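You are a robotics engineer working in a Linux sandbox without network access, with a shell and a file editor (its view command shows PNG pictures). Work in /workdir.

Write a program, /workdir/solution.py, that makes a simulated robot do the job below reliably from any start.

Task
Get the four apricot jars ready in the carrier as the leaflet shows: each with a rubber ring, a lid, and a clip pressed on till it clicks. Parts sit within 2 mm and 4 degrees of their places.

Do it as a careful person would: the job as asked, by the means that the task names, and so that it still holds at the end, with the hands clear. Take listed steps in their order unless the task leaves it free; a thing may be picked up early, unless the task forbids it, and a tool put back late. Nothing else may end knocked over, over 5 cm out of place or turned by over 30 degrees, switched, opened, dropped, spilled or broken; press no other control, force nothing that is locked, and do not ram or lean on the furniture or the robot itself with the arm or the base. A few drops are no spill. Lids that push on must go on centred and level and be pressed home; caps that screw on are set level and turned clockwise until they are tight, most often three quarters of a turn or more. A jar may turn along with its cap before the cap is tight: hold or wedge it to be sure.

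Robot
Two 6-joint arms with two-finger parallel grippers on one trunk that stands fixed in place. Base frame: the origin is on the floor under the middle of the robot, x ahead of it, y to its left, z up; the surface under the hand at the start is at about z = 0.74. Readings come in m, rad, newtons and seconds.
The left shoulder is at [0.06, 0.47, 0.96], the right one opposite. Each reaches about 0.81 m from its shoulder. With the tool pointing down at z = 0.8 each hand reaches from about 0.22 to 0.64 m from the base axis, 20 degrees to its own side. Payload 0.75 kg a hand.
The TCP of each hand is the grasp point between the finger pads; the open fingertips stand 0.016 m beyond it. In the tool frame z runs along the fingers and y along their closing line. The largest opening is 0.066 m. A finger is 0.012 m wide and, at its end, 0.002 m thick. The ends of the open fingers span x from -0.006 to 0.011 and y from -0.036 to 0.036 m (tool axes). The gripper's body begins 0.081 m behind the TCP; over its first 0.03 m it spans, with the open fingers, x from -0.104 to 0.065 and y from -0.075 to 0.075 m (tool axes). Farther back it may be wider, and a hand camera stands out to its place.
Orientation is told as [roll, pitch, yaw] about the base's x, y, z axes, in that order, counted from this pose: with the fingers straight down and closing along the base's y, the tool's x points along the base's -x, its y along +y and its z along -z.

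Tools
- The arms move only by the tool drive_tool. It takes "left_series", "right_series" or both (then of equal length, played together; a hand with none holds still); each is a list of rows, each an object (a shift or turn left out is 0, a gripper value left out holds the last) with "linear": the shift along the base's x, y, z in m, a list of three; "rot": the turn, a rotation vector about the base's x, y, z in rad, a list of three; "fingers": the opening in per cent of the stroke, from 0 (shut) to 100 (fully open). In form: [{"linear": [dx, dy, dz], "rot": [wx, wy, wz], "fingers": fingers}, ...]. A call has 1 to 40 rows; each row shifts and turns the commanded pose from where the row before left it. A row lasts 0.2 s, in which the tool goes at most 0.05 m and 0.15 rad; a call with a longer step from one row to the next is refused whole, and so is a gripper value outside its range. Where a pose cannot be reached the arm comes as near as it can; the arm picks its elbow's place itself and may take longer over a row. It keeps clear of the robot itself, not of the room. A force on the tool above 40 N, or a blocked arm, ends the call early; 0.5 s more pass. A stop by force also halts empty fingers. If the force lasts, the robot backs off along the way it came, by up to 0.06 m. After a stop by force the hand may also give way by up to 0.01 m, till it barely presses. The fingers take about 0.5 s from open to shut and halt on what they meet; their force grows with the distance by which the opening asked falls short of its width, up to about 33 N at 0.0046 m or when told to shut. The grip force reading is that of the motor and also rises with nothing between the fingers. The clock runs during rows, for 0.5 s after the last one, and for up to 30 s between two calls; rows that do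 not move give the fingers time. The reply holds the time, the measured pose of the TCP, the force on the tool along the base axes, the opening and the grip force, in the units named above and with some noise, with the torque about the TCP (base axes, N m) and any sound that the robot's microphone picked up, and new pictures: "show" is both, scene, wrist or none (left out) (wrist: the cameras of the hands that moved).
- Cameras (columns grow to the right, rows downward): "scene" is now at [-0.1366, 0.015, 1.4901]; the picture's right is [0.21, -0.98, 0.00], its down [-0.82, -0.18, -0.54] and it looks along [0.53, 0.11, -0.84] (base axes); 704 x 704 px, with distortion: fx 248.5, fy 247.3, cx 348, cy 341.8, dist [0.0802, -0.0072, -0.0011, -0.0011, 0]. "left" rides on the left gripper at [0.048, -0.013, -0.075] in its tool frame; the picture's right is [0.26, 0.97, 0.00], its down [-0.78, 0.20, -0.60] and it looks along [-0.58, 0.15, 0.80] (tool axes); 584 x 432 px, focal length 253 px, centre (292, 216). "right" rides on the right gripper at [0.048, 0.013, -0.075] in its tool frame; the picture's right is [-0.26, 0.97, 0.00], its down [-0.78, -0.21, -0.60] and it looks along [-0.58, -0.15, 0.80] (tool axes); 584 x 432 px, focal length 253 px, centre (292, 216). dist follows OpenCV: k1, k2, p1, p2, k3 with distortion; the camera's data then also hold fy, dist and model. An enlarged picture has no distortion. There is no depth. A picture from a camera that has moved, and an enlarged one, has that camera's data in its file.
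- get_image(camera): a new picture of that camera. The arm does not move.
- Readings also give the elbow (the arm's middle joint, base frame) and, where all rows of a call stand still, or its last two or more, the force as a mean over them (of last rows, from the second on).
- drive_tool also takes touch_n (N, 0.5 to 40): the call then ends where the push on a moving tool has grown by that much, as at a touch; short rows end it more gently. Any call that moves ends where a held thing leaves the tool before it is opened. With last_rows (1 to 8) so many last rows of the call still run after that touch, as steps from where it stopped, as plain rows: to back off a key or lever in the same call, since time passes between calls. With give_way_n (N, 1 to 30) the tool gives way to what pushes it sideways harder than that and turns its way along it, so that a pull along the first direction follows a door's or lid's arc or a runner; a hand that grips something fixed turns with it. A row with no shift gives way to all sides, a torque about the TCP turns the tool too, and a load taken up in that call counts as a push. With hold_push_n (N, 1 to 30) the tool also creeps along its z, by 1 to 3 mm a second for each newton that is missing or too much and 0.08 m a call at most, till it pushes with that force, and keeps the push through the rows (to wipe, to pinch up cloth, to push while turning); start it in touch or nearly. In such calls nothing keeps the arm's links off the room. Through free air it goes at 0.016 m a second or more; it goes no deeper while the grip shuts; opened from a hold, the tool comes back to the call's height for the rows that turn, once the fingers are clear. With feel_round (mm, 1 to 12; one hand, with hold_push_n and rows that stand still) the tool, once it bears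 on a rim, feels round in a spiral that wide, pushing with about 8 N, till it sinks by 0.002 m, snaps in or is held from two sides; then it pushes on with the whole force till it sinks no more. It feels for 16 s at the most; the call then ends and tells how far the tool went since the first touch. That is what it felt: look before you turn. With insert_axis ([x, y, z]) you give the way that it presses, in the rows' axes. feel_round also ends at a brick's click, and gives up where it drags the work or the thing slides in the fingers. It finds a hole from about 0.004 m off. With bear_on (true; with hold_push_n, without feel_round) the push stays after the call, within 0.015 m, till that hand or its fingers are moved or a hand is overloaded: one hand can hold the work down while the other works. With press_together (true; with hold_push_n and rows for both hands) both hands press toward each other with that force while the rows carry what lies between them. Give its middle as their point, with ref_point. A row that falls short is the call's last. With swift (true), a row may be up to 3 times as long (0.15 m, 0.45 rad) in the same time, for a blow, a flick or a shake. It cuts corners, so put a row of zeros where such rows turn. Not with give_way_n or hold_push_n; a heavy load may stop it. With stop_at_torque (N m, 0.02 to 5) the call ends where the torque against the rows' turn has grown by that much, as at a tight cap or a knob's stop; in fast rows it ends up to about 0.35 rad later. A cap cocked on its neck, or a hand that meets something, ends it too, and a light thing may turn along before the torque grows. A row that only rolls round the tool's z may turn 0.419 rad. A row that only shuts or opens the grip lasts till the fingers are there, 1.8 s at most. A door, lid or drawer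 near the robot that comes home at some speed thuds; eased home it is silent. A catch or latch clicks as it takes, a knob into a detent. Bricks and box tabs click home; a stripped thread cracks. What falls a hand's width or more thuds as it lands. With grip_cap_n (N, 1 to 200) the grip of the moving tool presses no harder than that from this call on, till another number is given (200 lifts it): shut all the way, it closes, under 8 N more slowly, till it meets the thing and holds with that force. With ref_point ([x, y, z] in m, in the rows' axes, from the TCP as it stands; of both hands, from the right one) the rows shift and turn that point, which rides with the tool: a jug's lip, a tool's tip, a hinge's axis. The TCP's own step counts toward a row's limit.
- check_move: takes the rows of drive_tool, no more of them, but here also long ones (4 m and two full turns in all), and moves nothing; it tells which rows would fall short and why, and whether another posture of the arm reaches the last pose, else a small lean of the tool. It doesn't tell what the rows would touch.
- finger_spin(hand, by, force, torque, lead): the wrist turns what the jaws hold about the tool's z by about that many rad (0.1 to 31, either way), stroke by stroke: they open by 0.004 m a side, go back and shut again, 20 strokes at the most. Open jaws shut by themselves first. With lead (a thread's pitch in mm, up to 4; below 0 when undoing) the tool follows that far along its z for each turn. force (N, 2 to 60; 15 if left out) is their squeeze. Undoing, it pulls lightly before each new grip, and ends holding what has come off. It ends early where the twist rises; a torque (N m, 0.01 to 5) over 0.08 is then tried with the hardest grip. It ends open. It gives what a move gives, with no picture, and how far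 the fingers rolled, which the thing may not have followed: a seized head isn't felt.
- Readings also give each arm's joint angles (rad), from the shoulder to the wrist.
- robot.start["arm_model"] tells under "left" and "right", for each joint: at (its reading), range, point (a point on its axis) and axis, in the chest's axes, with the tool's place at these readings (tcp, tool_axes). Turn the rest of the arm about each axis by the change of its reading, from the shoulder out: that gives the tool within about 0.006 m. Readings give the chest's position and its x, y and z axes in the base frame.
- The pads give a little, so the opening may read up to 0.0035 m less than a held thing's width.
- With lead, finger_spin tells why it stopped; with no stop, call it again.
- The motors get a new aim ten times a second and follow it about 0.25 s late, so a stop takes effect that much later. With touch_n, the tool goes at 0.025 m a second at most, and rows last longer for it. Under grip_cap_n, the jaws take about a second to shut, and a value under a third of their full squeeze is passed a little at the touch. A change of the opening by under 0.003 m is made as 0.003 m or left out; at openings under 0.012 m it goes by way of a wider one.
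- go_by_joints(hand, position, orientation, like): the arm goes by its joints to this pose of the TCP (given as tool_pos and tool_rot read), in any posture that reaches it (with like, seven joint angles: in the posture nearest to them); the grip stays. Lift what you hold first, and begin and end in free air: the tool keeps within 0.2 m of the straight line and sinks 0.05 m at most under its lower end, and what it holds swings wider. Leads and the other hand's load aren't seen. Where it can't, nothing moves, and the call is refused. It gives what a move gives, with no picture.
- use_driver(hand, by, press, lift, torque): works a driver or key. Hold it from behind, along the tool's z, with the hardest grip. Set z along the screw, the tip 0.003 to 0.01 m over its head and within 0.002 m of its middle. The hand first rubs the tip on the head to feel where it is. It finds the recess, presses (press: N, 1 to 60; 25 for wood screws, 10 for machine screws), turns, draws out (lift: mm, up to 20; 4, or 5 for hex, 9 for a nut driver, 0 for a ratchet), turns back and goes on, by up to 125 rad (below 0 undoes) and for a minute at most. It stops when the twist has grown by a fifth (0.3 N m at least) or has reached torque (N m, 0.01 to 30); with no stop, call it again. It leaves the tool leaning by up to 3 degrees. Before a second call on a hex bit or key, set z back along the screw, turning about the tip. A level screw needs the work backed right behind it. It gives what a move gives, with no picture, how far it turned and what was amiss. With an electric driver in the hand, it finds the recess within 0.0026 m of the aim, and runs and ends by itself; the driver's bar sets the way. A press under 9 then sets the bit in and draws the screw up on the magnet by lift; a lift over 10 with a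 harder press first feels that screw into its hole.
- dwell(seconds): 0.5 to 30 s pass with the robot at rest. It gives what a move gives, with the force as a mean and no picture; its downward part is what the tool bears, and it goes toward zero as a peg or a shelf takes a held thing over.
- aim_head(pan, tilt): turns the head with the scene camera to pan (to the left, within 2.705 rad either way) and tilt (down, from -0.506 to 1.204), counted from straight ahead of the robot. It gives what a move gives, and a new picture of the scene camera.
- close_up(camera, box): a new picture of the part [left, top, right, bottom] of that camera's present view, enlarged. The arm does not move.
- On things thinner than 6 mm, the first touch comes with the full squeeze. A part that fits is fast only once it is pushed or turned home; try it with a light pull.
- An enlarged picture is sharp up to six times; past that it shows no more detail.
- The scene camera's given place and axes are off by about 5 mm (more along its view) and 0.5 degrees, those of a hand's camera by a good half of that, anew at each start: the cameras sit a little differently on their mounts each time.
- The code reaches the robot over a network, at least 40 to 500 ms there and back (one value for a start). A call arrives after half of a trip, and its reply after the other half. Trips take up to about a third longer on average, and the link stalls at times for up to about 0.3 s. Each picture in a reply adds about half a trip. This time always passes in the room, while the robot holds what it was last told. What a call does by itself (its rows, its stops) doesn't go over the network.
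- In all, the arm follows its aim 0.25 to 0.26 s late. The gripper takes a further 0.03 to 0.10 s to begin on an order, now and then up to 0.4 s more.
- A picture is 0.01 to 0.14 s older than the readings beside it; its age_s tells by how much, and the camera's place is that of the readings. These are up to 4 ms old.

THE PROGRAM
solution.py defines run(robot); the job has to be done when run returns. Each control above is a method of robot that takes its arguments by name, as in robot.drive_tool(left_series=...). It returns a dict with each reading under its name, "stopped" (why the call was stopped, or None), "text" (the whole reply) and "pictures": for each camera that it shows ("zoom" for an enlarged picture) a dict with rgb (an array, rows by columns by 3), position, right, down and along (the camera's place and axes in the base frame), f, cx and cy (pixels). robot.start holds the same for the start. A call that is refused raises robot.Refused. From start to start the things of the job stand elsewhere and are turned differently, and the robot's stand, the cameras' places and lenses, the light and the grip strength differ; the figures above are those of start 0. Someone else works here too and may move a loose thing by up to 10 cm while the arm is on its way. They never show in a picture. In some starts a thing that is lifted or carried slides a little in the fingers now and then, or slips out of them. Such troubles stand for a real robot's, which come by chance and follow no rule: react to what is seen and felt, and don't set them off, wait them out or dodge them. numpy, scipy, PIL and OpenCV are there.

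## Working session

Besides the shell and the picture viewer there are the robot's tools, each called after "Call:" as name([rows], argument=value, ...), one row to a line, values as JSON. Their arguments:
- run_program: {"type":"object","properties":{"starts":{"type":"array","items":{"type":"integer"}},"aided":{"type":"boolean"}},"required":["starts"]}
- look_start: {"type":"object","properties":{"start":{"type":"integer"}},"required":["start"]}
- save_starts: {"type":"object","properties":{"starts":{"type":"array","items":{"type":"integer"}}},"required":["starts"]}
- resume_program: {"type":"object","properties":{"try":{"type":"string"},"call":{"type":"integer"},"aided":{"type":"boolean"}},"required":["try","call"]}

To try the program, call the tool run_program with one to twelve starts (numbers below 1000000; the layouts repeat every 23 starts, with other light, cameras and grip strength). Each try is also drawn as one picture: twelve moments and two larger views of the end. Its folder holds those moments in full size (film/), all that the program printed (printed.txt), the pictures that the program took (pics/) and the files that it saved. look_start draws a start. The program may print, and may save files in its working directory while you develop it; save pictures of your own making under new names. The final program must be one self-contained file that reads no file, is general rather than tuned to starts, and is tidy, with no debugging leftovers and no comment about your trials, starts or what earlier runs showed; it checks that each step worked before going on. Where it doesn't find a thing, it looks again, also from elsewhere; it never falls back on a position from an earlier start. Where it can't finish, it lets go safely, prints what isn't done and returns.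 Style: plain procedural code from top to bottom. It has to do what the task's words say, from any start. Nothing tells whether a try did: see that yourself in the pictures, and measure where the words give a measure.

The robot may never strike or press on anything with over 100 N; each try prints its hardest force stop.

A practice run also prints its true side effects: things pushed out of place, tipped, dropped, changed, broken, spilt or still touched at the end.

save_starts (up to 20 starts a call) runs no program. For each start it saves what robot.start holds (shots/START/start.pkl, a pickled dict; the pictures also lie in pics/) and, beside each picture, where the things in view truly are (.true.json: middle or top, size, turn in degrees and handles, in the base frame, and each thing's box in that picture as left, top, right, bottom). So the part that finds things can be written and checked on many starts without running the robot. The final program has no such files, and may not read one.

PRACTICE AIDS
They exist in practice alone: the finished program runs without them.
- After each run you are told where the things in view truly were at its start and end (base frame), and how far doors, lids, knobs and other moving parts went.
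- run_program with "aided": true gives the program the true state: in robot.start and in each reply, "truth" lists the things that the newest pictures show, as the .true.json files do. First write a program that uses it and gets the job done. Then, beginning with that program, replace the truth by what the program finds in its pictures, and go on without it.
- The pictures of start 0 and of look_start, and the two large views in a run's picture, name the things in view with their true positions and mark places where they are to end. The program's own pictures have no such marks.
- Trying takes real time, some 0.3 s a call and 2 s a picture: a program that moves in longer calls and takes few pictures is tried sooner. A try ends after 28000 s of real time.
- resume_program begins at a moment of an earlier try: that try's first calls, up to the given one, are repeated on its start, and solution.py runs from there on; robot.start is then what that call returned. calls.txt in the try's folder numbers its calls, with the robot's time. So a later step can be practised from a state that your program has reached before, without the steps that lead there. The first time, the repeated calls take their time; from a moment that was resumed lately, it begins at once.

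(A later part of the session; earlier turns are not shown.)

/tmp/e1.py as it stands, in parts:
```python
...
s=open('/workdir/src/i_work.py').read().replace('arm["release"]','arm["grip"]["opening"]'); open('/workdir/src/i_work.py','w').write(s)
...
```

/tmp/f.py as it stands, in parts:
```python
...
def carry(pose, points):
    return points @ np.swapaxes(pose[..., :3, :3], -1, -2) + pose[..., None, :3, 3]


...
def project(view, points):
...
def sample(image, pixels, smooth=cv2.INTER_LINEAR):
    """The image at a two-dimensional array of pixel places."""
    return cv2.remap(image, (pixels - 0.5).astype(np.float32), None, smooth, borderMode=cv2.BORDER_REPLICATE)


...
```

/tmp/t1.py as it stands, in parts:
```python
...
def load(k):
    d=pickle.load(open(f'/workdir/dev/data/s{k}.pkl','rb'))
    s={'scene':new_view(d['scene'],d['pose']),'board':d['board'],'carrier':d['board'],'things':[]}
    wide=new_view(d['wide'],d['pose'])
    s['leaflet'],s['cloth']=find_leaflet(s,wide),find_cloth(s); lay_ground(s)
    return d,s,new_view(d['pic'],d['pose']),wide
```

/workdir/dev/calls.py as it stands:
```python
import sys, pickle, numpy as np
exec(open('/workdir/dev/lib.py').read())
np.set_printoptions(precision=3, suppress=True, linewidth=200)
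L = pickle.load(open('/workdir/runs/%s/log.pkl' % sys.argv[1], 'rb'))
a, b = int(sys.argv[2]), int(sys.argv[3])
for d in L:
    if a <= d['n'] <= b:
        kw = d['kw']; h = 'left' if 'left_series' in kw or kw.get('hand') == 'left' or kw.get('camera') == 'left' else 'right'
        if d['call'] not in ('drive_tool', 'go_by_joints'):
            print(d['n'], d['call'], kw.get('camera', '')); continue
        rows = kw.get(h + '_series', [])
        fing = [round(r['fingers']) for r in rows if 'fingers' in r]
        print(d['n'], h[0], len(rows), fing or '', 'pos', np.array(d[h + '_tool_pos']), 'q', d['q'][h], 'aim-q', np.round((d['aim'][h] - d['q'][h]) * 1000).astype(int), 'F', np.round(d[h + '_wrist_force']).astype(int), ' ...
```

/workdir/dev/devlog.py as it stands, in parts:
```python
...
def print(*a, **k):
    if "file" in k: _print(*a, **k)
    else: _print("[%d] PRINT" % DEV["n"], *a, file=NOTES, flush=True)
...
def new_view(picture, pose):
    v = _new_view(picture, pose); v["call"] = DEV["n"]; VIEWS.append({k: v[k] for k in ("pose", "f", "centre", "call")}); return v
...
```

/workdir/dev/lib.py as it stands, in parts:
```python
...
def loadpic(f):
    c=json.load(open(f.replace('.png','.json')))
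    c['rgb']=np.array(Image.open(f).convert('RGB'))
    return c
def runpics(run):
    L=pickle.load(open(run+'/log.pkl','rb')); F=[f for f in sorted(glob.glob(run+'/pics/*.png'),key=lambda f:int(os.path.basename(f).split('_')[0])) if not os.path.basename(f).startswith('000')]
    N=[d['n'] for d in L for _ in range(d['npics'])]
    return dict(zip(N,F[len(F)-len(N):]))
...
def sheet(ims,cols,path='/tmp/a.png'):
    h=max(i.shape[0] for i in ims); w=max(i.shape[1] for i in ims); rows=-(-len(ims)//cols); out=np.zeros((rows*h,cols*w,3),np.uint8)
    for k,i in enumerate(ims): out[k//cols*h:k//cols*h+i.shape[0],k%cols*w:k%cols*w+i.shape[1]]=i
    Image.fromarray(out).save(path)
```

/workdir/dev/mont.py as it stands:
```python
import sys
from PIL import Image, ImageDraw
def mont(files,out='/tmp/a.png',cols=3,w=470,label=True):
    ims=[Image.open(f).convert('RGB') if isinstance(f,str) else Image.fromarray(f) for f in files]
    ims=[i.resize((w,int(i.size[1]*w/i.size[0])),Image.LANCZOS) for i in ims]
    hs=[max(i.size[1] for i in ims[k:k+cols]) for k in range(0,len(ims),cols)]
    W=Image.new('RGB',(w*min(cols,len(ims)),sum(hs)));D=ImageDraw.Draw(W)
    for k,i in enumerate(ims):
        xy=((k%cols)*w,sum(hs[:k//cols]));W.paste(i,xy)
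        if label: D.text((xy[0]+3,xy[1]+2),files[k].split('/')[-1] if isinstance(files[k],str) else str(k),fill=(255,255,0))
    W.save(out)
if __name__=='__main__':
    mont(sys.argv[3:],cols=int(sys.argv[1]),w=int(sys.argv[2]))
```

View /tmp/a.png

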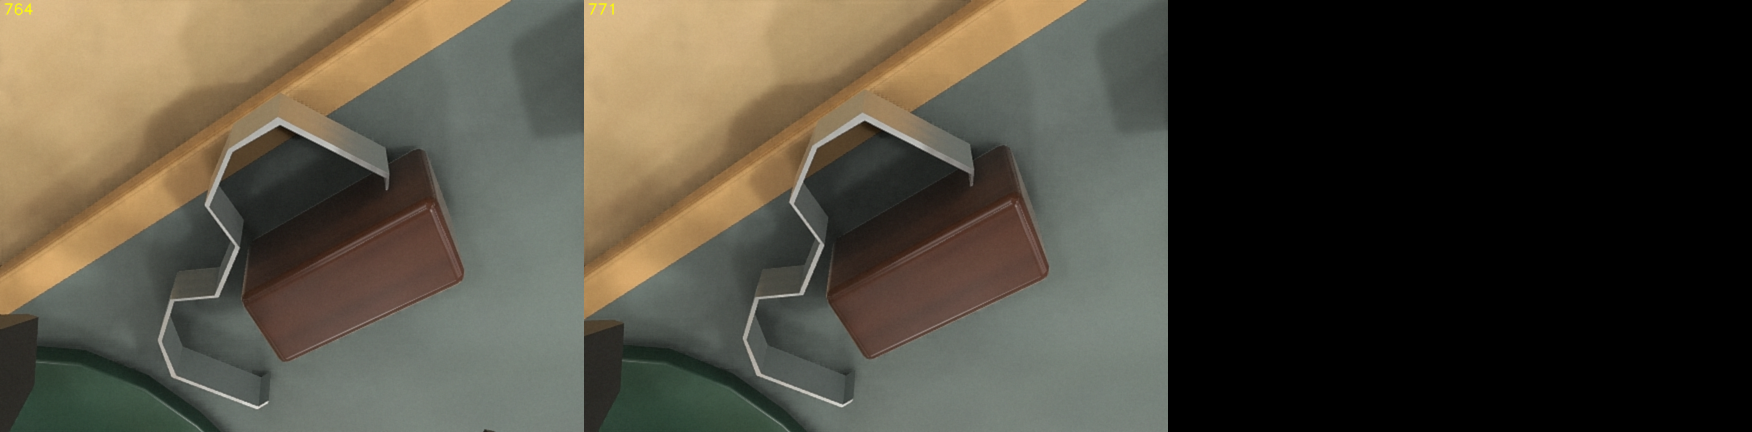

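```bash
cd /workdir; grep -h -o -i -E "heard[^.]*" runs/*/notes.txt | sort | uniq -c | sort -rn | head; grep -l -i -E "shatter|crack|broke|glass" runs/*/notes.txt runs/*/printed.txt; grep -i -E "shatter|crack|broke|glass" runs/*/notes.txt | head -5; cat dev/t8.py; cat src/c_motion.py
```

```text
     90 heard: snap
      4 heard: thud
      1 heard: crash, thud
exec(open('/tmp/t1.py').read())
def lean(T): return int(np.degrees(np.arccos(-T[2,2])))
for k in map(int,sys.argv[1:]):
    s=pickle.load(open(f'/workdir/dev/data/state{k}.pkl','rb')); t=time.time(); out=[]
    s['carrier']=s['board']
    for x in s['things']: x['failed']=new_thing(x['kind'],0)['failed']
    for kind in KINDS:
        line=[]
        for pocket in range(4):
            for a in range(5):
                free=[x for x in of_kind(s,kind) if x['pocket'] is None]
                if not free: line.append('none'); s['things'].append(dict(new_thing(kind,seat_pose(s,kind,pocket)),pocket=pocket)); break
                p=plan_hop(s,free,pocket)
                if p is None: line.append('FAIL%s'%[tuple(int(u) for u in carry(inv(s['board']),centre_of(x))[0]*1000) for x in free]); free[0].update(pose=seat_pose(s,kind,pocket),pocket=pocket); break
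                line.append('%s%d:%.1f%s'%(p['arm']['hand'][0],lean(p['tool']),p['cost'],'' if p['pocket'] is not None else '>' if p['grip']['seats'] else '>>'))
                p['thing'].update(pose=p['goal'],pocket=p['pocket'])
                if p['pocket'] is not None: break
        out.append(' '.join(line).replace('> ','>'))
    print(k,' | '.join(out),'%.0fs'%(time.time()-t),flush=True)

# ---------------------------------------------------------------- motion
#
# The joints give under the arm's weight and stick by friction, so every move aims off for both. What
# is still missed goes into the arm's trim.

SAG = np.array([0, 0.039, 0.027, 0.09, 0.06, 0])
STICK = np.array([0.0024, 0, 0.0055, 0.002, 0.003, 0.002])
STICK_BY_LOAD = np.array([0, 0.03, 0, 0, 0, 0])
STIFFNESS = np.array([75, 270, 210, 45, 110, 10])
LEAST_STEP = np.array([0.0005, 0.0005, 0.001, 0.002, 0.002, 0.004])


class Mishap(Exception):
    """A step did not go as planned."""


def command(s, name, **arguments):
    """Calls the robot and takes its readings over."""
    try:
        reply = getattr(s["robot"], name)(**arguments)
    except s["robot"].Refused as refusal:
        raise Mishap("%s was refused: %s" % (name, refusal))
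    take_readings(s, reply)
    s["heard"] += reply.get("heard") or ""
    return reply


def take_readings(s, reply):
    """The joint readings are coarse, so they are sharpened with the reading of the tool's place."""
    for hand in HANDS:
        if hand + "_tool_pos" in reply:
            q = np.delete(reply[hand + "_joint angles"], 2) * JOINT_SIGNS[hand]
            place, slope = jacobian(lambda x: links(hand, x)[1][:3, 3], q)
            miss = np.array(reply[hand + "_tool_pos"]) - place
            s[hand].update(q=q + slope.T @ np.linalg.solve(slope @ slope.T + 0.03 * np.eye(3), miss),
                           opening=reply[hand + "_opening"], force=np.array(reply[hand + "_wrist_force"]))


def tool_now(arm):
    return tool_at(arm, arm["q"])


def resting_aim(arm, q):
    """The aim at which the joints rest at q with no help from friction, and how far friction holds them."""
    tools = links(arm["hand"], q + np.vstack([np.zeros(6), 1e-5 * np.eye(6)]))[1]
    heights = carry(tools, np.array([[-0.04, 0, -0.11], arm["push_at"]]))[..., 2]
    own, outer = (heights[0] - heights[1:]).T / 1e-5
    return q - SAG * own + arm["push"] * outer / STIFFNESS + arm["trim"], STICK + STICK_BY_LOAD * np.abs(own)


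def burden(arm):
    return KINDS[arm["load"]["kind"]]["weight"] if arm["load"] else 0.0


def rows_along(arm, aims, pace):
    """Rows that take the commanded pose through joint aims, on straight lines in joint space.

    A shoulder that is near its limit is only raised slowly.
    """
    rows = []
    for start, end in zip(aims, aims[1:]):
        strained = shoulder_torque(arm["hand"], np.array([start, end]), burden(arm)).max() > SHOULDER_LIMIT - 1
        speed = min(pace, 0.33) if strained and end[1] < start[1] else pace
        count = max(1, int(np.ceil(np.abs(end - start).max() / (0.16 * speed))))
        while True:
            poses = links(arm["hand"], np.linspace(start, end, count + 1))[1]
            steps = np.array([gap(a, b) for a, b in zip(poses, poses[1:])])
            over = max(np.linalg.norm(steps[:, :3], axis=1).max() / (0.045 * speed),
                       np.linalg.norm(steps[:, 3:], axis=1).max() / (0.145 * min(1, 1.5 * speed)))
            if over <= 1:
                break
            count = int(np.ceil(count * over))
        rows += [{"linear": step[:3].tolist(), "rot": step[3:].tolist()} for step in steps]
    return rows


def regain_aim(s, arm):
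    """Makes the commanded pose known, by giving the arm's own place as a goal. Sums of rows drift over time."""
    aim = resting_aim(arm, arm["q"])[0]
    tool = links(arm["hand"], aim)[1]
    command(s, "go_by_joints", hand=arm["hand"], position=tool[:3, 3].tolist(),
            orientation=Rotation.from_matrix((tool @ DOWN)[:3, :3]).as_euler("xyz").tolist(),
            like=np.insert(aim * JOINT_SIGNS[arm["hand"]], 2, 0).tolist())
    arm["aim"] = aim


def drive(s, arm, aims, pace=1.0, fingers=None):
    """Sends joint aims as rows. A stop or a shortfall is a mishap."""
    rows = rows_along(arm, [arm["aim"], *aims], pace)
    if fingers is not None:
        rows[0]["fingers"] = per_cent(fingers)
    for first in range(0, len(rows), 40):
        reply = command(s, "drive_tool", **{arm["hand"] + "_series": rows[first:first + 40]})
        if reply["stopped"] or "out of reach" in reply["text"]:
            arm.update(aim=arm["q"], push=min(arm["push"], 0))
            regain_aim(s, arm)
            raise Mishap(reply["stopped"] or "the %s arm fell short" % arm["hand"])
    arm["aim"] = aims[-1]


def aims_for(arm, path):
    """The aims that lead through joint readings. Friction is taken up first, so that all joints start together."""
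    aims, before, sense = [], arm["q"], np.zeros(6)
    for q in path:
        earlier, sense = sense, np.clip((q - before) / LEAST_STEP, -1, 1)
        for point in [before] * int(sense.any() and np.abs(sense - earlier).max() > 0.9) + [q]:
            rest, stick = resting_aim(arm, point)
            aims.append(rest + stick * sense)
        before = q
    return aims


def move(s, arm, path, pace=1.0, fingers=None):
    """Moves through joint readings. The aim is eased back at the end, so that the arm does not creep."""
    aims = aims_for(arm, path)
    drive(s, arm, aims + [aims[-1], resting_aim(arm, path[-1])[0]], pace, fingers)
    arm["trim"] = np.clip(arm["trim"] + 0.35 * np.clip(path[-1] - arm["q"], -0.01, 0.01), -0.025, 0.025)


def glide(s, arm, tool):
    """Moves the tool slowly to a pose, on a straight line."""
    start = tool_now(arm)
    way = gap(start, tool)
    count = int(max(np.linalg.norm(way[:3]) / 0.014, np.linalg.norm(way[3:]) / 0.1)) + 1
    move(s, arm, joints_for(arm, np.array([nudged(start, way * k / count) for k in range(1, count + 1)])), 0.4)


def land(s, arm, tool, point, across, upright):
    """Brings the hand down to a pose; True once a point of the tool's frame is near enough to its place.

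    Every move ends a little differently, so the hand hops up and comes down again until it has hit the place.
    """
    glide(s, arm, tool)
    over, goal = joints_for(arm, shift(0, 0, [0.004, 0]) @ tool)
    for leeway in np.r_[np.linspace(1, 2.5, 12), 3.5, 5]:
        miss = carry(tool_now(arm), point)[0] - carry(tool, point)[0]
        if np.hypot(*miss[:2]) < leeway * across and abs(miss[2]) < leeway * upright:
            note("landed", "%.1f" % leeway, mm(miss), quiet=leeway < 1.6)
            return True
        if miss[2] > 0.007:
            break
        move(s, arm, [over, over, goal], 0.4)
    note("NOT LANDED", mm(miss), last(arm))
    return False


def relax(s, arm):
    """Stops pressing on, or bearing, what the hand holds."""
    arm["push"] = 0.0
    drive(s, arm, [resting_aim(arm, arm["q"])[0]] * 2, 0.2)


def per_cent(opening):
    return float(np.clip(100 * opening / STROKE, 0, 100))


def set_fingers(s, arm, opening):
    rows = [{"fingers": per_cent(opening)}, {"linear": [0, 0, 0]}]
    command(s, "drive_tool", **{arm["hand"] + "_series": rows})
```

```bash
cd /workdir; grep -l "crash" runs/*/notes.txt; f=$(grep -l "crash" runs/*/notes.txt); grep -B8 -A6 "crash" $f | cut -c1-200; cat src/d_pictures.py
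```

```text
runs/031_start1/notes.txt
[154] PLAN jar 2 @113,378,49 t0 left 24 3 tilt 38 cost 0.3 seat
[157] see jar 0.63 moved (0.1 0.3 -0.2) err (-0.2 0.3 0.2) tilt 0/0 
[166] shut F [-2.  1. -0.] open 57.4 (-0.0 -0.6 0.8 2.2 1.6 -3.3)
[170] PRINT Trying again: the jar is not seen in the hand
[173] STOPPED stopped in row 4 (left hand): the force on the tool passed its limit at 40 N (the readings are from after the stop); the commanded pose is now the measured one
[173] PRINT Trying again: stopped in row 4 (left hand): the force on the tool passed its limit at 40 N (the readings are from after the stop); the commanded pose is now the measured one
[175] STOPPED stopped in row 5 (left hand): the force on the tool passed its limit at 40 N (the readings are from after the stop); the commanded pose is now the measured one
[175] PRINT Trying again: stopped in row 5 (left hand): the force on the tool passed its limit at 40 N (the readings are from after the stop); the commanded pose is now the measured one
[182] TEXT heard: crash, thud
[183] see jar 0.76 moved (2.0 0.2 -0.8) err (1.4 -0.5 -0.3) tilt 90/90 
[183] PLAN jar 2 @228,271,19 t90 left 59 18 tilt 52 cost 7.2 @-215,92,20 t90
[186] see jar 0.54 moved (1.1 1.0 0.3) err (2.5 0.5 0.1) tilt 90/90 
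[192] shut F [-2.  2.  1.] open 56.5 (-0.2 -0.5 -0.6 1.5 -2.8 1.3)
[196] hold jar 0.79 (0.9 0.6 -0.6 -1.0 -34.2 -0.7) err (-0.0 -0.5 -0.2) tilt 88/87 
[202] at goal (-0.3 -0.3 1.4) F [-1.  0. -2.] open 56.5

# ---------------------------------------------------------------- pictures and outlines
#
# An outline is an array with a row for each edge point: place (0:3), direction of the edge (3:6), a
# direction across it (6:9), the mix of colours that grows that way (9: its number in MIXES, negative
# where it falls) and whether the point can be seen (10). A shape gives the outline for an eye's place.

ANY, LIGHTER, WARMER, REDDER, COOLER = range(5)
MIXES = np.array([[0, 0, 0], [1 / 3, 1 / 3, 1 / 3], [0.5, 0, -0.5], [0.5, -0.5, 0], [0, 0.5, 0.5]], np.float32)
DIRECTIONS = 16
UNSEEN_SCORE = 70
CLUTTER = 0.6


def stated_pose(picture):
    pose = shift(*picture["position"])
    pose[:3, :3] = Rotation.from_matrix(np.transpose([picture[k] for k in ("right", "down", "along")])).as_matrix()
    return pose


def new_view(picture, pose):
    rgb = np.asarray(picture["rgb"], np.float32)
    return {"pose": pose, "f": picture["f"], "centre": np.array([picture["cx"], picture["cy"]]),
            "dist": picture.get("dist"), "image": cv2.GaussianBlur(rgb, (0, 0), 0.7), "maps": {},
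            "size": np.array(rgb.shape[1::-1]), "hidden": np.zeros(rgb.shape[:2], np.uint8)}


def project(view, points):
    local = (points - view["pose"][:3, 3]) @ view["pose"][:3, :3]
    flat = local[..., :2] / np.maximum(local[..., 2:], 1e-3)
    if view["dist"] is not None:
        r2 = (flat ** 2).sum(-1, keepdims=True)
        flat = flat * (1 + view["dist"][0] * r2 + view["dist"][1] * r2 ** 2)
    return view["f"] * flat + view["centre"]


def point_at(view, pixel, height):
    """The point at a height that a pixel shows."""
    ray = view["pose"][:3, :3] @ np.r_[(pixel - view["centre"]) / view["f"], 1]
    return view["pose"][:3, 3] + ray * (height - view["pose"][2, 3]) / min(ray[2], -0.05)


def pixels_per_metre(view, point):
    return view["f"] / max(0.02, (point - view["pose"][:3, 3]) @ view["pose"][:3, 2])


def sample(image, pixels, smooth=cv2.INTER_LINEAR):
    """The image at a two-dimensional array of pixel places."""
    return cv2.remap(image, (pixels - 0.5).astype(np.float32), None, smooth, borderMode=cv2.BORDER_REPLICATE)


def hiding(view, bodies, margin=0.001):
    """The view with what some convex bodies cover marked as hidden."""
    hidden = view["hidden"].copy()
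    for points in bodies:
        hull = cv2.convexHull(np.clip(project(view, points), -9000, 9000).astype(np.int32))
        cv2.fillConvexPoly(hidden, hull, 1)
        cv2.polylines(hidden, [hull], True, 1, 1 + int(2 * margin * pixels_per_metre(view, points.mean(0))))
    return dict(view, hidden=hidden)


def cropped(view, point, radius):
    """The part of a wide view that shows what lies within a distance of a point."""
    half = int(1.3 * radius * pixels_per_metre(view, point)) + 10
    if 4 * half > view["size"].max():
        return view
    middle = np.clip(project(view, point), 0, view["size"]).astype(int)
    low, high = np.maximum(middle - half, 0), np.minimum(middle + half, view["size"])
    part = np.s_[low[1]:high[1], low[0]:high[0]]
    return dict(view, image=view["image"][part], hidden=view["hidden"][part], centre=view["centre"] - low,
                size=high - low, maps={})


def edge_rows(points, along, across, mix, seen=True):
    rows = np.empty((len(points), 11))
    rows[:, :3], rows[:, 3:6], rows[:, 6:9], rows[:, 9], rows[:, 10] = points, along, across, mix, seen
    return rows


def line_edge(start, end, across, mix, step, seen=True):
    start, end = np.array(start), np.array(end)
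    count = max(2, round(np.linalg.norm(end - start) / step))
    points = start + (np.arange(count)[:, None] + 0.5) / count * (end - start)
    return edge_rows(points, unit(end - start), across, mix, seen)


def spokes(count):
    angle = np.arange(count) * 2 * np.pi / count
    return np.c_[np.cos(angle), np.sin(angle), np.zeros(count)]


def circle_edge(radius, height, mix, seen=True):
    """A circle about the z axis; the mix grows outward."""
    out = spokes(40)
    return edge_rows(radius * out + np.multiply.outer(height, Z), out[:, [1, 0, 2]] * [-1, 1, 0], out, mix, seen)


def facing(eye, radius):
    """Which points of such a circle lie on the eye's side of its cylinder."""
    return spokes(40) @ eye > radius


def flank_edges(eye, radius, low, high, mix):
    """The two straight sides of a cylinder about the z axis; the mix grows outward."""
    toward, spread = np.arctan2(eye[1], eye[0]), np.arccos(radius / max(radius, np.hypot(*eye[:2])))
    outs = [np.array([np.cos(angle), np.sin(angle), 0]) for angle in (toward - spread, toward + spread)]
    return [line_edge(radius * out + low * Z, radius * out + high * Z, out, mix, 0.003, spread > 0) for out in outs]


def box_edges(centre, half, eye, mix):
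    """The silhouette of a box; the mix grows outward."""
    edges, axes = [], np.eye(3)
    for k, a, b in zip(*grid(range(3), (-1, 1), (-1, 1))):
        i, j = (k + 1) % 3, (k + 2) % 3
        middle = centre + a * half[i] * axes[i] + b * half[j] * axes[j]
        reach = (half[k] - 0.002) * axes[k]
        if ((eye - middle)[i] * a > 0) != ((eye - middle)[j] * b > 0):
            edges.append(line_edge(middle - reach, middle + reach, a * axes[i] + b * axes[j], mix, 0.005))
    return edges


def outline_in(view, shape, pose, most=10000):
    """A shape's outline in its own frame, as the view sees it at a pose."""
    outline = shape((inv(pose) @ view["pose"])[:3, 3])
    outline = outline[outline[:, 10] > 0]
    return outline[np.linspace(0, len(outline) - 1, min(most, len(outline))).astype(int)]


def trace(view, outline, pose):
    """Pixel places of an outline at a pose, and the pixel directions in which its mixes grow."""
    local = inv(view["pose"]) @ pose
    points = carry(local, outline[:, :3])
    flat = points[..., :2] / np.maximum(points[..., 2:], 1e-3)
    along, across = [way[..., :2] - flat * way[..., 2:]
                     for k in (3, 6) for way in [outline[:, k:k + 3] @ np.swapaxes(local[..., :3, :3], -1, -2)]]
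    sense = (along[..., 0] * across[..., 1] > along[..., 1] * across[..., 0]) == (outline[:, 9] >= 0)
    return view["f"] * flat + view["centre"], np.arctan2(along[..., 1], along[..., 0]) + np.pi * (sense - 0.5)


def match_edges(view, outline, pose, reach):
    """For each outline point that the view shows, the best picture edge within reach (pixels) across it.

    Gives the rows that have one, their pixel normals, how far the edges lie along these, and how many rows show.
    """
    at, angle = trace(view, outline, pose)
    pixel = np.clip(at, 0, view["size"] - 1).astype(int)
    index = np.flatnonzero(((at > 3) & (at < view["size"] - 3)).all(1) & (view["hidden"][pixel[:, 1], pixel[:, 0]] == 0))
    normal, offsets = np.c_[np.cos(angle), np.sin(angle)][index], np.arange(-reach - 1, reach + 1.01, 0.5)
    if not len(index):
        return index, normal, np.zeros(0), 0
    line = at[index, None] + offsets[:, None] * normal[:, None]
    side = 1.2 * normal[:, None, ::-1] * [-1, 1]
    profile = sum(sample(view["image"], line + k * side, cv2.INTER_CUBIC) for k in (-1, 0, 1)) / 3
    slope = (profile[:, 2:] - profile[:, :-2]) / (profile.mean(1, keepdims=True) + 10)
    mix = np.abs(outline[index, 9:10]).astype(int)
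    strength = np.where(mix == ANY, 0.8 * np.sqrt((slope ** 2).mean(2)), (slope * MIXES[mix]).sum(2))
    before, middle, after = strength[:, :-2], strength[:, 1:-1], strength[:, 2:]
    peak = (middle >= before) & (middle > after) & (middle > 0.02)
    score = np.sqrt(np.abs(middle)) * peak * np.exp(-0.5 * (offsets[2:-2] / reach) ** 2)
    best = np.arange(len(index)), score.argmax(1)
    fine = 0.25 * (before - after)[best] / np.minimum((before - 2 * middle + after)[best], -1e-9)
    good = score[best] > 0
    return index[good], normal[good], (offsets[2:-2][best[1]] + fine)[good], len(index)


def fit_pose(views, shape, pose, spread, reaches, prior=None):
    """Fits a shape's pose to the edges in the views.

    `spread` is how far the pose may be from `prior` (shift and turn, along the outer axes). Gives the
    pose, its information matrix, and the share and the number of edge points that lie on an edge.
    """
    prior = pose if prior is None else prior
    hold = np.diag(1 / np.square(spread))
    for reach in reaches:
        misses, slopes, shown = [], [], 0
        for view in views:
            outline = outline_in(view, shape, pose)
            index, normal, offset, count = match_edges(view, outline, pose, reach)
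            points, shown = carry(pose, outline[index, :3]), shown + count
            moves = project(view, points + 1e-5 * np.eye(3)[:, None]) - project(view, points)
            pull = (moves * normal).sum(2).T / 1e-5
            misses.append(-offset)
            slopes.append(np.c_[pull, np.cross(points - pose[:3, 3], pull)])
        miss, slope, step = np.concatenate(misses), np.vstack(slopes), np.zeros(6)
        for width in np.maximum(0.7, 0.7 * reach * 0.8 ** np.arange(6)):
            weight = 2 / (1 + ((miss + slope @ step) / width) ** 2) ** 2
            information = slope.T @ (weight[:, None] * slope)
            step = -np.linalg.solve(information + hold, slope.T @ (weight * miss) + hold @ gap(prior, pose))
        pose = nudged(pose, step)
    hits = int((np.abs(miss + slope @ step) < 0.9).sum())
    return pose, information, hits / max(shown, 1), hits


def edge_maps(view, mixes, cell):
    """How clear an edge lies near each cell of pixels (0 to 255), for each mix and direction."""
    key = (cell, *mixes)
    if key not in view["maps"]:
        soft = cv2.GaussianBlur(np.log(view["image"] + 10), (0, 0), 0.6)
        maps = []
        for mix in mixes:
            size = angle = 0
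            for plane in (cv2.split(soft) if mix == ANY else [soft @ (MIXES[mix] * 1.5)]):
                slope, way = cv2.cartToPolar(*[cv2.Sobel(plane, cv2.CV_32F, *d, scale=1 / 8) for d in ((1, 0), (0, 1))])
                size, angle = np.maximum(size, slope), np.where(slope > size, way, angle)
            strength = np.clip((size - 0.01) * (255 / 0.04), 0, 255).astype(np.uint8)
            period = DIRECTIONS // 2 if mix == ANY else DIRECTIONS
            sector = (angle * (DIRECTIONS / 2 / np.pi)).astype(np.uint8) % period
            near = [cv2.dilate(strength * (sector == k), np.ones((cell * 2 - 1,) * 2, np.uint8))
                    [cell // 2::cell, cell // 2::cell].copy() for k in range(period)]
            clutter = CLUTTER * np.mean(near, 0) * (mix == ANY)
            maps += [cv2.subtract(np.maximum(near[k % period], near[(k - 1) % period]), clutter.astype(np.uint8))
                     for k in range(DIRECTIONS)]
        view["maps"][key] = np.array(maps)
    return view["maps"][key]


def mixes_of(outline):
    return np.unique(np.abs(outline[:, 9])).astype(int)


def map_places(view, outline, poses, mixes, cell):
    """Where an outline's points fall in the edge maps: layer, row and column."""
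    at, angle = trace(view, outline, poses)
    column, row = np.moveaxis(np.floor(at / cell).astype(int), -1, 0)
    sector = np.rint(angle * (DIRECTIONS / 2 / np.pi)).astype(int) % DIRECTIONS
    return DIRECTIONS * np.searchsorted(mixes, np.abs(outline[:, 9])) + sector, row, column


def score_poses(view, outline, poses, cell):
    """How well an outline lies on the picture's edges (0 to 1) at each of many poses."""
    mixes, scores = mixes_of(outline), []
    maps, hidden = edge_maps(view, mixes, cell), view["hidden"][cell // 2::cell, cell // 2::cell]
    for part in np.array_split(poses, 1 + len(poses) * len(outline) // 30000):
        layer, row, column = map_places(view, outline, part, mixes, cell)
        inside = row.clip(0, maps.shape[1] - 1), column.clip(0, maps.shape[2] - 1)
        seen = (inside[0] == row) & (inside[1] == column) & (hidden[inside] == 0)
        scores.append(np.where(seen, maps[layer, *inside], UNSEEN_SCORE).mean(1) / 255)
    return np.concatenate(scores)


def search_pose(view, shape, pose, pivot, spread, cells, count=500, most=70):
    """The pose nearby that suits the picture best, by ever finer clouds of trial poses that turn about a pivot."""
    outline, chance = outline_in(view, shape, pose, most), np.random.default_rng(0)
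    best = np.zeros((1, 6))
    for cell in cells:
        steps = best[chance.integers(len(best), size=count)] + chance.normal(size=(count, 6)) * spread * cell / cells[0]
        steps[:len(best)] = best
        poses = shift(*(pivot + steps[:, :3]).T)
        poses[:, :3, :3] = Rotation.from_rotvec(steps[:, 3:]).as_matrix()
        poses = poses @ shift(*-pivot) @ pose
        order = np.argsort(-score_poses(view, outline, poses, cell), kind="stable")
        best = steps[order[:12]]
    return poses[order[0]]


def zoom_box(view, points):
    """The part of a view, of the view's own shape, that just holds some points."""
    pixels = project(view, points)
    half = view["size"] / 2 * np.clip((np.ptp(pixels, axis=0) / view["size"]).max(), 1 / 6, 1)
    middle = np.clip((pixels.min(0) + pixels.max(0)) / 2, half, view["size"] - half)
    return np.clip(np.r_[middle - half, middle + half], 0, np.tile(view["size"], 2)).tolist()


def around(point, radius):
    return point + radius * np.vstack([np.eye(3), -np.eye(3)])


def scene_view(s, points):
    """An enlarged picture from the scene camera that holds some points."""
    picture = command(s, "close_up", camera="scene", box=zoom_box(s["scene"], points))["pictures"]["zoom"]
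    return new_view(picture, s["scene"]["pose"])


def stitched_view(s, points):
    """A row of enlarged pictures from the scene camera that holds some points, joined into one view."""
    pixels = np.clip(project(s["scene"], points), 1, s["scene"]["size"] - 1)
    (left, top), (width, side) = pixels.min(0), np.ptp(pixels, axis=0)
    pictures = [command(s, "close_up", camera="scene", box=[float(v) for v in (x, top, x + side, top + side)])["pictures"]["zoom"]
                for x in np.linspace(left, left + width - side, int(width / (0.97 * side)) + 1)]
    f = pictures[0]["f"]
    firsts, lasts = [np.array([(k * np.array(p["rgb"].shape[1::-1]) - [p["cx"], p["cy"]]) * f / p["f"] for p in pictures])
                     for k in (0, 1)]
    low, high = np.array([firsts[0, 0], firsts[:, 1].max()]) + 2, np.array([lasts[-1, 0], lasts[:, 1].min()]) - 2
    canvas = np.zeros((*(high - low)[::-1].astype(int), 3), np.uint8)
    for picture, first in zip(pictures, firsts):
        scale = f / picture["f"]
        cv2.warpAffine(np.asarray(picture["rgb"], np.uint8), np.c_[scale * np.eye(2), first - low + (scale - 1) / 2],
                       canvas.shape[1::-1], canvas, cv2.INTER_CUBIC, cv2.BORDER_TRANSPARENT)
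    return new_view({"rgb": canvas, "f": f, "cx": -low[0], "cy": -low[1]}, s["scene"]["pose"])


def hand_view(s, arm, points=None):
    """A picture from a hand's camera, enlarged to hold some points if they are given."""
    hand = arm["hand"]
    if points is None:
        picture = command(s, "get_image", camera=hand)["pictures"][hand]
    else:
        box = zoom_box(dict(arm["lens"], pose=tool_now(arm) @ mount(arm)), points)
        picture = command(s, "close_up", camera=hand, box=box)["pictures"]["zoom"]
    arm["q"] = solve_joints(hand, stated_pose(picture) @ inv(arm["mount"]))
    view = dict(new_view(picture, tool_now(arm) @ mount(arm)), q=arm["q"], tool=tool_now(arm))
    return hiding(view, [carry(view["tool"], finger) for finger in finger_corners(arm["opening"])])
```

```bash
cd /workdir; python3 dev/calls.py 031_start1 166 183 | cut -c1-170; cat > /tmp/h.py <<'E'
import pickle,glob,numpy as np
for kind in ("jar","ring","lid","clip"):
    H=[]
    for run in sorted(glob.glob('/workdir/runs/039_*')):
        L=pickle.load(open(run+'/log.pkl','rb'))
        for h in ("left","right"):
            top=0
            for d in L:
                if d['load'][h]==kind and d['call']=='drive_tool' and h+'_series' in d['kw']:
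                    z=d[h+'_tool_pos'][2]; rows=d['kw'][h+'_series']
                    dz=np.array([r.get('linear',[0,0,0])[2] for r in rows]); top=max(top,z-dz.sum()+max(0,np.cumsum(dz).max()))
                elif d['load'][h]!=kind and top: H.append(top); top=0
    print(kind,len(H),np.round(np.percentile(H,[10,30,50,70,90,100]),3))
E
python3 /tmp/h.py
```

```text
166 l 2 [0] pos [0.649 0.352 0.817] q [-0.381  0.886  1.121  0.726  0.979 -1.587] aim-q [  2 -14 -21   3   3   2] F [-2  1  0] op 57.4  
167 l 5  pos [0.649 0.353 0.833] q [-0.381  0.863  1.112  0.712  1.005 -1.555] aim-q [  1 -23 -24   9   2  -1] F [-4  1 -5] op 57.4  
168 l 21  pos [ 0.501 -0.072  0.884] q [-0.852  0.932  0.824 -0.202  0.696  0.239] aim-q [ -1 -34  26  -8 -18  11] F [ 7 -6  5] op 49.6  
169 l 6  pos [ 0.501 -0.072  0.884] q [-0.851  0.916  0.866 -0.215  0.649  0.253] aim-q [ -1 -11  -4   1   8   5] F [ 6 -6  7] op 49.6  
170 close_up left
171 l 2 [0] pos [ 0.5   -0.072  0.884] q [-0.853  0.915  0.867 -0.209  0.648  0.251] aim-q [  0 -10  -5  -5   9   7] F [ 6 -5  7] op 49.6  
172 l 5  pos [ 0.5   -0.071  0.889] q [-0.853  0.913  0.846 -0.195  0.689  0.236] aim-q [  0 -33 -17  -8  -4   9] F [ 3 -2 -4] op 49.6  
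173 l 23  pos [ 0.518 -0.005  0.878] q [-0.764  0.838  0.969 -0.185  0.785  0.201] aim-q [ 1054 -1438  1062   183   755  -204] F [-8  7 -4] op 49.6 STOP 
174 l 6  pos [ 0.523 -0.006  0.906] q [-0.759  0.823  0.908 -0.185  0.848  0.192] aim-q [ -4 -28   6   3  -5   4] F [-2  1 -5] op 49.6  
175 l 21  pos [0.552 0.101 0.899] q [-0.604  0.722  1.066 -0.148  0.952  0.152] aim-q [  893 -1325   968   149   587  -156] F [-6  3 -4] op 49.6 STOP 
176 l 19  pos [0.267 0.527 1.1  ] q [ 0.265 -0.597  1.985  0.005  1.556 -0.017] aim-q [ 23  -6  49  -4 -17  13] F [ 2  0 -2] op 49.6  
177 l 0  pos [0.267 0.527 1.1  ] q [ 0.266 -0.597  1.985  0.004  1.556 -0.016] aim-q [ 23  -6  49  -3 -17  12] F [ 1  1 -2] op 49.6  
178 l 3  pos [0.26  0.529 1.079] q [ 0.291 -0.596  2.05  -0.003  1.539  0.003] aim-q [  1  -6 -11   2  -4  -5] F [ 2 -1 -1] op 49.6  
179 close_up scene
180 close_up scene
181 close_up scene
182 l 17 [100] pos [0.706 0.307 0.851] q [-0.124  0.874  1.093 -0.77   0.627 -1.553] aim-q [  0 -14 -19  -7  -4   5] F [-5  1  0] op 65.5  crash, thud
183 close_up left
jar 168 [0.841 0.867 0.877 0.92  0.969 1.063]
ring 61 [0.926 0.931 0.943 0.964 1.01  1.078]
lid 55 [0.855 0.953 0.962 0.977 1.018 1.071]
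clip 65 [0.829 0.93  0.957 0.972 1.004 1.071]
```

```bash
cd /workdir; cat src/b_arm.py | sed -n 1,95p; cat src/a_head.py | sed -n 1,90p
```

```text
# ---------------------------------------------------------------- the arms

SHOULDER = {"left": np.array([0.06, 0.47, 0.96]), "right": np.array([0.06, -0.47, 0.96])}
JOINT_SIGNS = {"left": np.array([-1, 1, 1, -1, 1, -1]), "right": np.ones(6)}
UPPER_ARM, ELBOW_OFFSET, FOREARM, HAND_LENGTH, LONGEST_SPAN = 0.3, 0.05955, 0.3, 0.1997, 0.6025
JOINT_LOW = np.array([-2.0, -1.5, 0.5, -2.8, 0.28, -2.95])
JOINT_HIGH = np.array([2.0, 1.2, 2.75, 2.8, 1.95, 2.95])
DOWN = spin(1, np.pi)
STROKE = 0.066
SHOULDER_LIMIT = 11.4

# An arm's errors: joint offsets, the camera's mount and the arm's foot, with their likely sizes.
ERROR_SIZES = np.r_[[0.02] * 3, [0.04] * 3, [0.003] * 3, [0.005] * 3, [0.01] * 3, [0.012] * 3]

# How far the hand may be from where it is thought to be.
UNCALIBRATED, CALIBRATED = 0.03, 0.005


def links(hand, q):
    """Poses of the forearm (at the elbow) and of the tool for joint angles q."""
    q = np.moveaxis(q, -1, 0)
    upper = shift(*SHOULDER[hand]) @ spin(2, q[0]) @ spin(1, q[1])
    fore = upper @ shift(ELBOW_OFFSET, 0, UPPER_ARM) @ spin(1, q[2] - np.pi / 2)
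    wrist = fore @ shift(FOREARM) @ spin(0, q[3]) @ spin(1, q[4]) @ spin(0, q[5])
    return fore, wrist @ shift(HAND_LENGTH) @ spin(1, np.pi / 2)


def solve_joints(hand, tool):
    """Joint angles, elbow up and wrist bent forward, that put the tool at a pose, or as near as they can."""
    wrist = tool[..., :3, 3] - HAND_LENGTH * tool[..., :3, 2] - SHOULDER[hand]
    upper, span = np.hypot(ELBOW_OFFSET, UPPER_ARM), np.linalg.norm(wrist, axis=-1)
    waist, rise = np.arctan2(wrist[..., 1], wrist[..., 0]), np.arcsin(wrist[..., 2] / span)
    span = np.minimum(span, LONGEST_SPAN)
    rise = rise + np.arccos(np.clip((upper ** 2 + span ** 2 - FOREARM ** 2) / (2 * upper * span), -1, 1))
    bend = np.arccos(np.clip((span ** 2 - upper ** 2 - FOREARM ** 2) / (2 * upper * FOREARM), -1, 1))
    shoulder = np.arctan2(UPPER_ARM, ELBOW_OFFSET) - rise
    m = spin(1, rise - bend) @ spin(2, -waist) @ tool @ spin(1, -np.pi / 2)
    return np.stack([waist, shoulder, bend - rise - shoulder + np.pi / 2, np.arctan2(m[..., 1, 0], -m[..., 2, 0]),
                     np.arccos(np.clip(m[..., 0, 0], -1, 1)), np.arctan2(m[..., 0, 1], m[..., 0, 2])], -1)


def joint_room(q):
    """How far the nearest joint is from the end of its useful range; negative outside."""
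    return np.minimum(q - JOINT_LOW, JOINT_HIGH - q).min(-1)


def shoulder_torque(hand, q, weight):
    """What the shoulder bears with a weight in the hand. Past its limit it holds the arm, but cannot raise it."""
    fore, tool = links(hand, q)
    places = np.array([fore[..., :3, 3], tool[..., :3, 3] - HAND_LENGTH * tool[..., :3, 2], tool[..., :3, 3]])
    moment = np.tensordot([8.0, 9.04, 3.43 + weight], places - SHOULDER[hand], 1)
    return moment[..., 0] * np.cos(q[..., 0]) + moment[..., 1] * np.sin(q[..., 0])


def foot(hand, errors):
    return shift(*SHOULDER[hand]) @ pose_of(errors[12:]) @ shift(*-SHOULDER[hand])


def tool_at(arm, q, errors=None):
    """Where the tool truly is when the motors read q."""
    errors = arm["errors"] if errors is None else errors
    return foot(arm["hand"], errors) @ links(arm["hand"], q + errors[:6])[1]


def joints_for(arm, tool):
    """What the motors must read for the tool to be truly at a pose."""
    return solve_joints(arm["hand"], inv(foot(arm["hand"], arm["errors"])) @ tool) - arm["errors"][:6]


def mount(arm, errors=None):
    """The camera's true pose in the tool's frame."""
    return nudged(arm["mount"], (arm["errors"] if errors is None else errors)[6:12])


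def leaning(point, azimuth, tilt, roll=0.0):
    """Tool poses at a point, with the fingers leaning from straight down toward an azimuth."""
    return shift(*point) @ spin(2, azimuth) @ spin(1, -tilt) @ DOWN @ spin(2, roll)


def bearing(hand, point):
    return np.arctan2(point[1] - SHOULDER[hand][1], point[0] - SHOULDER[hand][0])


def new_arm(start, hand):
    model = start["arm_model"][hand]
    tool = shift(*(np.array(model["tcp"]) + [0, 0, SHOULDER[hand][2]]))
    tool[:3, :3] = Rotation.from_matrix(np.transpose(model["tool_axes"])).as_matrix()
    return {"hand": hand, "mount": inv(tool) @ stated_pose(start["pictures"][hand]), "errors": np.zeros(18),
            "lens": new_view(start["pictures"][hand], np.eye(4)), "doubt": UNCALIBRATED,
            "load": None, "trim": np.zeros(6), "push": 0.0, "push_at": np.zeros(3)}

"""Gets four apricot jars ready in their carrier: jars, then rings, lids and clips.

The board under the carrier is found in the scene camera, and both arms are calibrated against it
with their own cameras. Each part is then found, measured from close by, carried (by way of the
table where one grip cannot do it), set in its place and checked there.

Lengths are in metres and angles in radians. A pose is a 4 x 4 matrix, and most helpers take stacks
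of poses. The dict `s` carries the robot and all that is known about the scene.
"""
from collections import Counter

import cv2
import numpy as np
from scipy.spatial.transform import Rotation

X, Y, Z = np.eye(3)
DEG = np.pi / 180
HANDS = ("left", "right")
cv2.setNumThreads(1)


# ---------------------------------------------------------------- geometry

def unit(v):
    return v / np.linalg.norm(v, axis=-1, keepdims=True)


def shift(x=0.0, y=0.0, z=0.0):
    x, y, z = np.broadcast_arrays(x, y, z)
    pose = np.tile(np.eye(4), x.shape + (1, 1))
    pose[..., :3, 3] = np.stack([x, y, z], -1)
    return pose


def spin(axis, angle):
    """The turn about coordinate axis 0, 1 or 2."""
    i, j = (axis + 1) % 3, (axis + 2) % 3
    pose = np.tile(np.eye(4), np.shape(angle) + (1, 1))
    pose[..., i, i] = pose[..., j, j] = np.cos(angle)
    pose[..., j, i] = np.sin(angle)
    pose[..., i, j] = -np.sin(angle)
    return pose


def pose_of(six):
    """The pose for a shift and a rotation vector."""
    pose = shift(*six[:3])
    pose[:3, :3] = Rotation.from_rotvec(six[3:]).as_matrix()
    return pose


def nudged(pose, six):
    """The pose shifted, and turned about its own origin, along the outer axes."""
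    out = pose.copy()
    out[:3, 3] += six[:3]
    out[:3, :3] = Rotation.from_rotvec(six[3:]).as_matrix() @ pose[:3, :3]
    return out


def gap(start, end):
    """The nudge that takes one pose to another."""
    return np.r_[end[:3, 3] - start[:3, 3], Rotation.from_matrix(end[:3, :3] @ start[:3, :3].T).as_rotvec()]


def apart(pose, other, lever=0.03):
    """How far two poses are from each other, counting a turn by what it does to a lever."""
    return np.linalg.norm(gap(pose, other) * np.repeat([1, lever], 3))


def inv(pose):
    return np.linalg.inv(pose)


def carry(pose, points):
    return points @ np.swapaxes(pose[..., :3, :3], -1, -2) + pose[..., None, :3, 3]


def grid(*axes):
    """Every combination of the values, as one flat array for each axis."""
    return [a.ravel() for a in np.meshgrid(*axes, indexing="ij")]


def jacobian(function, x, step=1e-5):
    value = function(x)
    return value, np.stack([(function(x + step * e) - value) / step for e in np.eye(len(x))], -1)
```

```bash
cd /workdir; cat > /tmp/c.py <<'E'
exec(open('/workdir/dev/lib.py').read())
run='/workdir/runs/039_start66'; P=runpics(run); s=pickle.load(open(run+'/state_9.pkl','rb')) if os.path.exists(run+'/state_9.pkl') else None
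print(sorted(P)[:12], sorted(glob.glob(run+'/state_*'))[:3])
n=sorted(P)[6]
ims=[]
for n in sorted(P)[2:5]:
    v=new_view(loadpic(P[n]),s['scene']['pose'])
    x,y=np.meshgrid(np.arange(0.15,-0.15,-0.0005),np.arange(0.15,-0.15,-0.0005),indexing='ij')
    pts=carry(s['board'],np.c_[x.ravel(),y.ravel(),0*x.ravel()+0.008]).reshape(*x.shape,3)
    im=sample(v['image'],project(v,pts)).astype(np.uint8).copy()
    for e,c in ((4,(255,0,255)),):
        a=np.linspace(0,2*np.pi,120); px=0.108*np.sign(np.cos(a))*np.abs(np.cos(a))**(2/e); py=0.108*np.sign(np.sin(a))*np.abs(np.sin(a))**(2/e)
        for u,w in zip(px,py): cv2.circle(im,(int((0.15-w)/0.0005),int((0.15-u)/0.0005)),1,c,-1)
    ims.append(im)
sheet(ims,3)
E
python3 /tmp/c.py
```

```text
[5, 6, 7, 8, 9, 10, 11, 12, 15, 17, 19, 21] ['/workdir/runs/039_start66/state_101.pkl', '/workdir/runs/039_start66/state_134.pkl', '/workdir/runs/039_start66/state_163.pkl']
```

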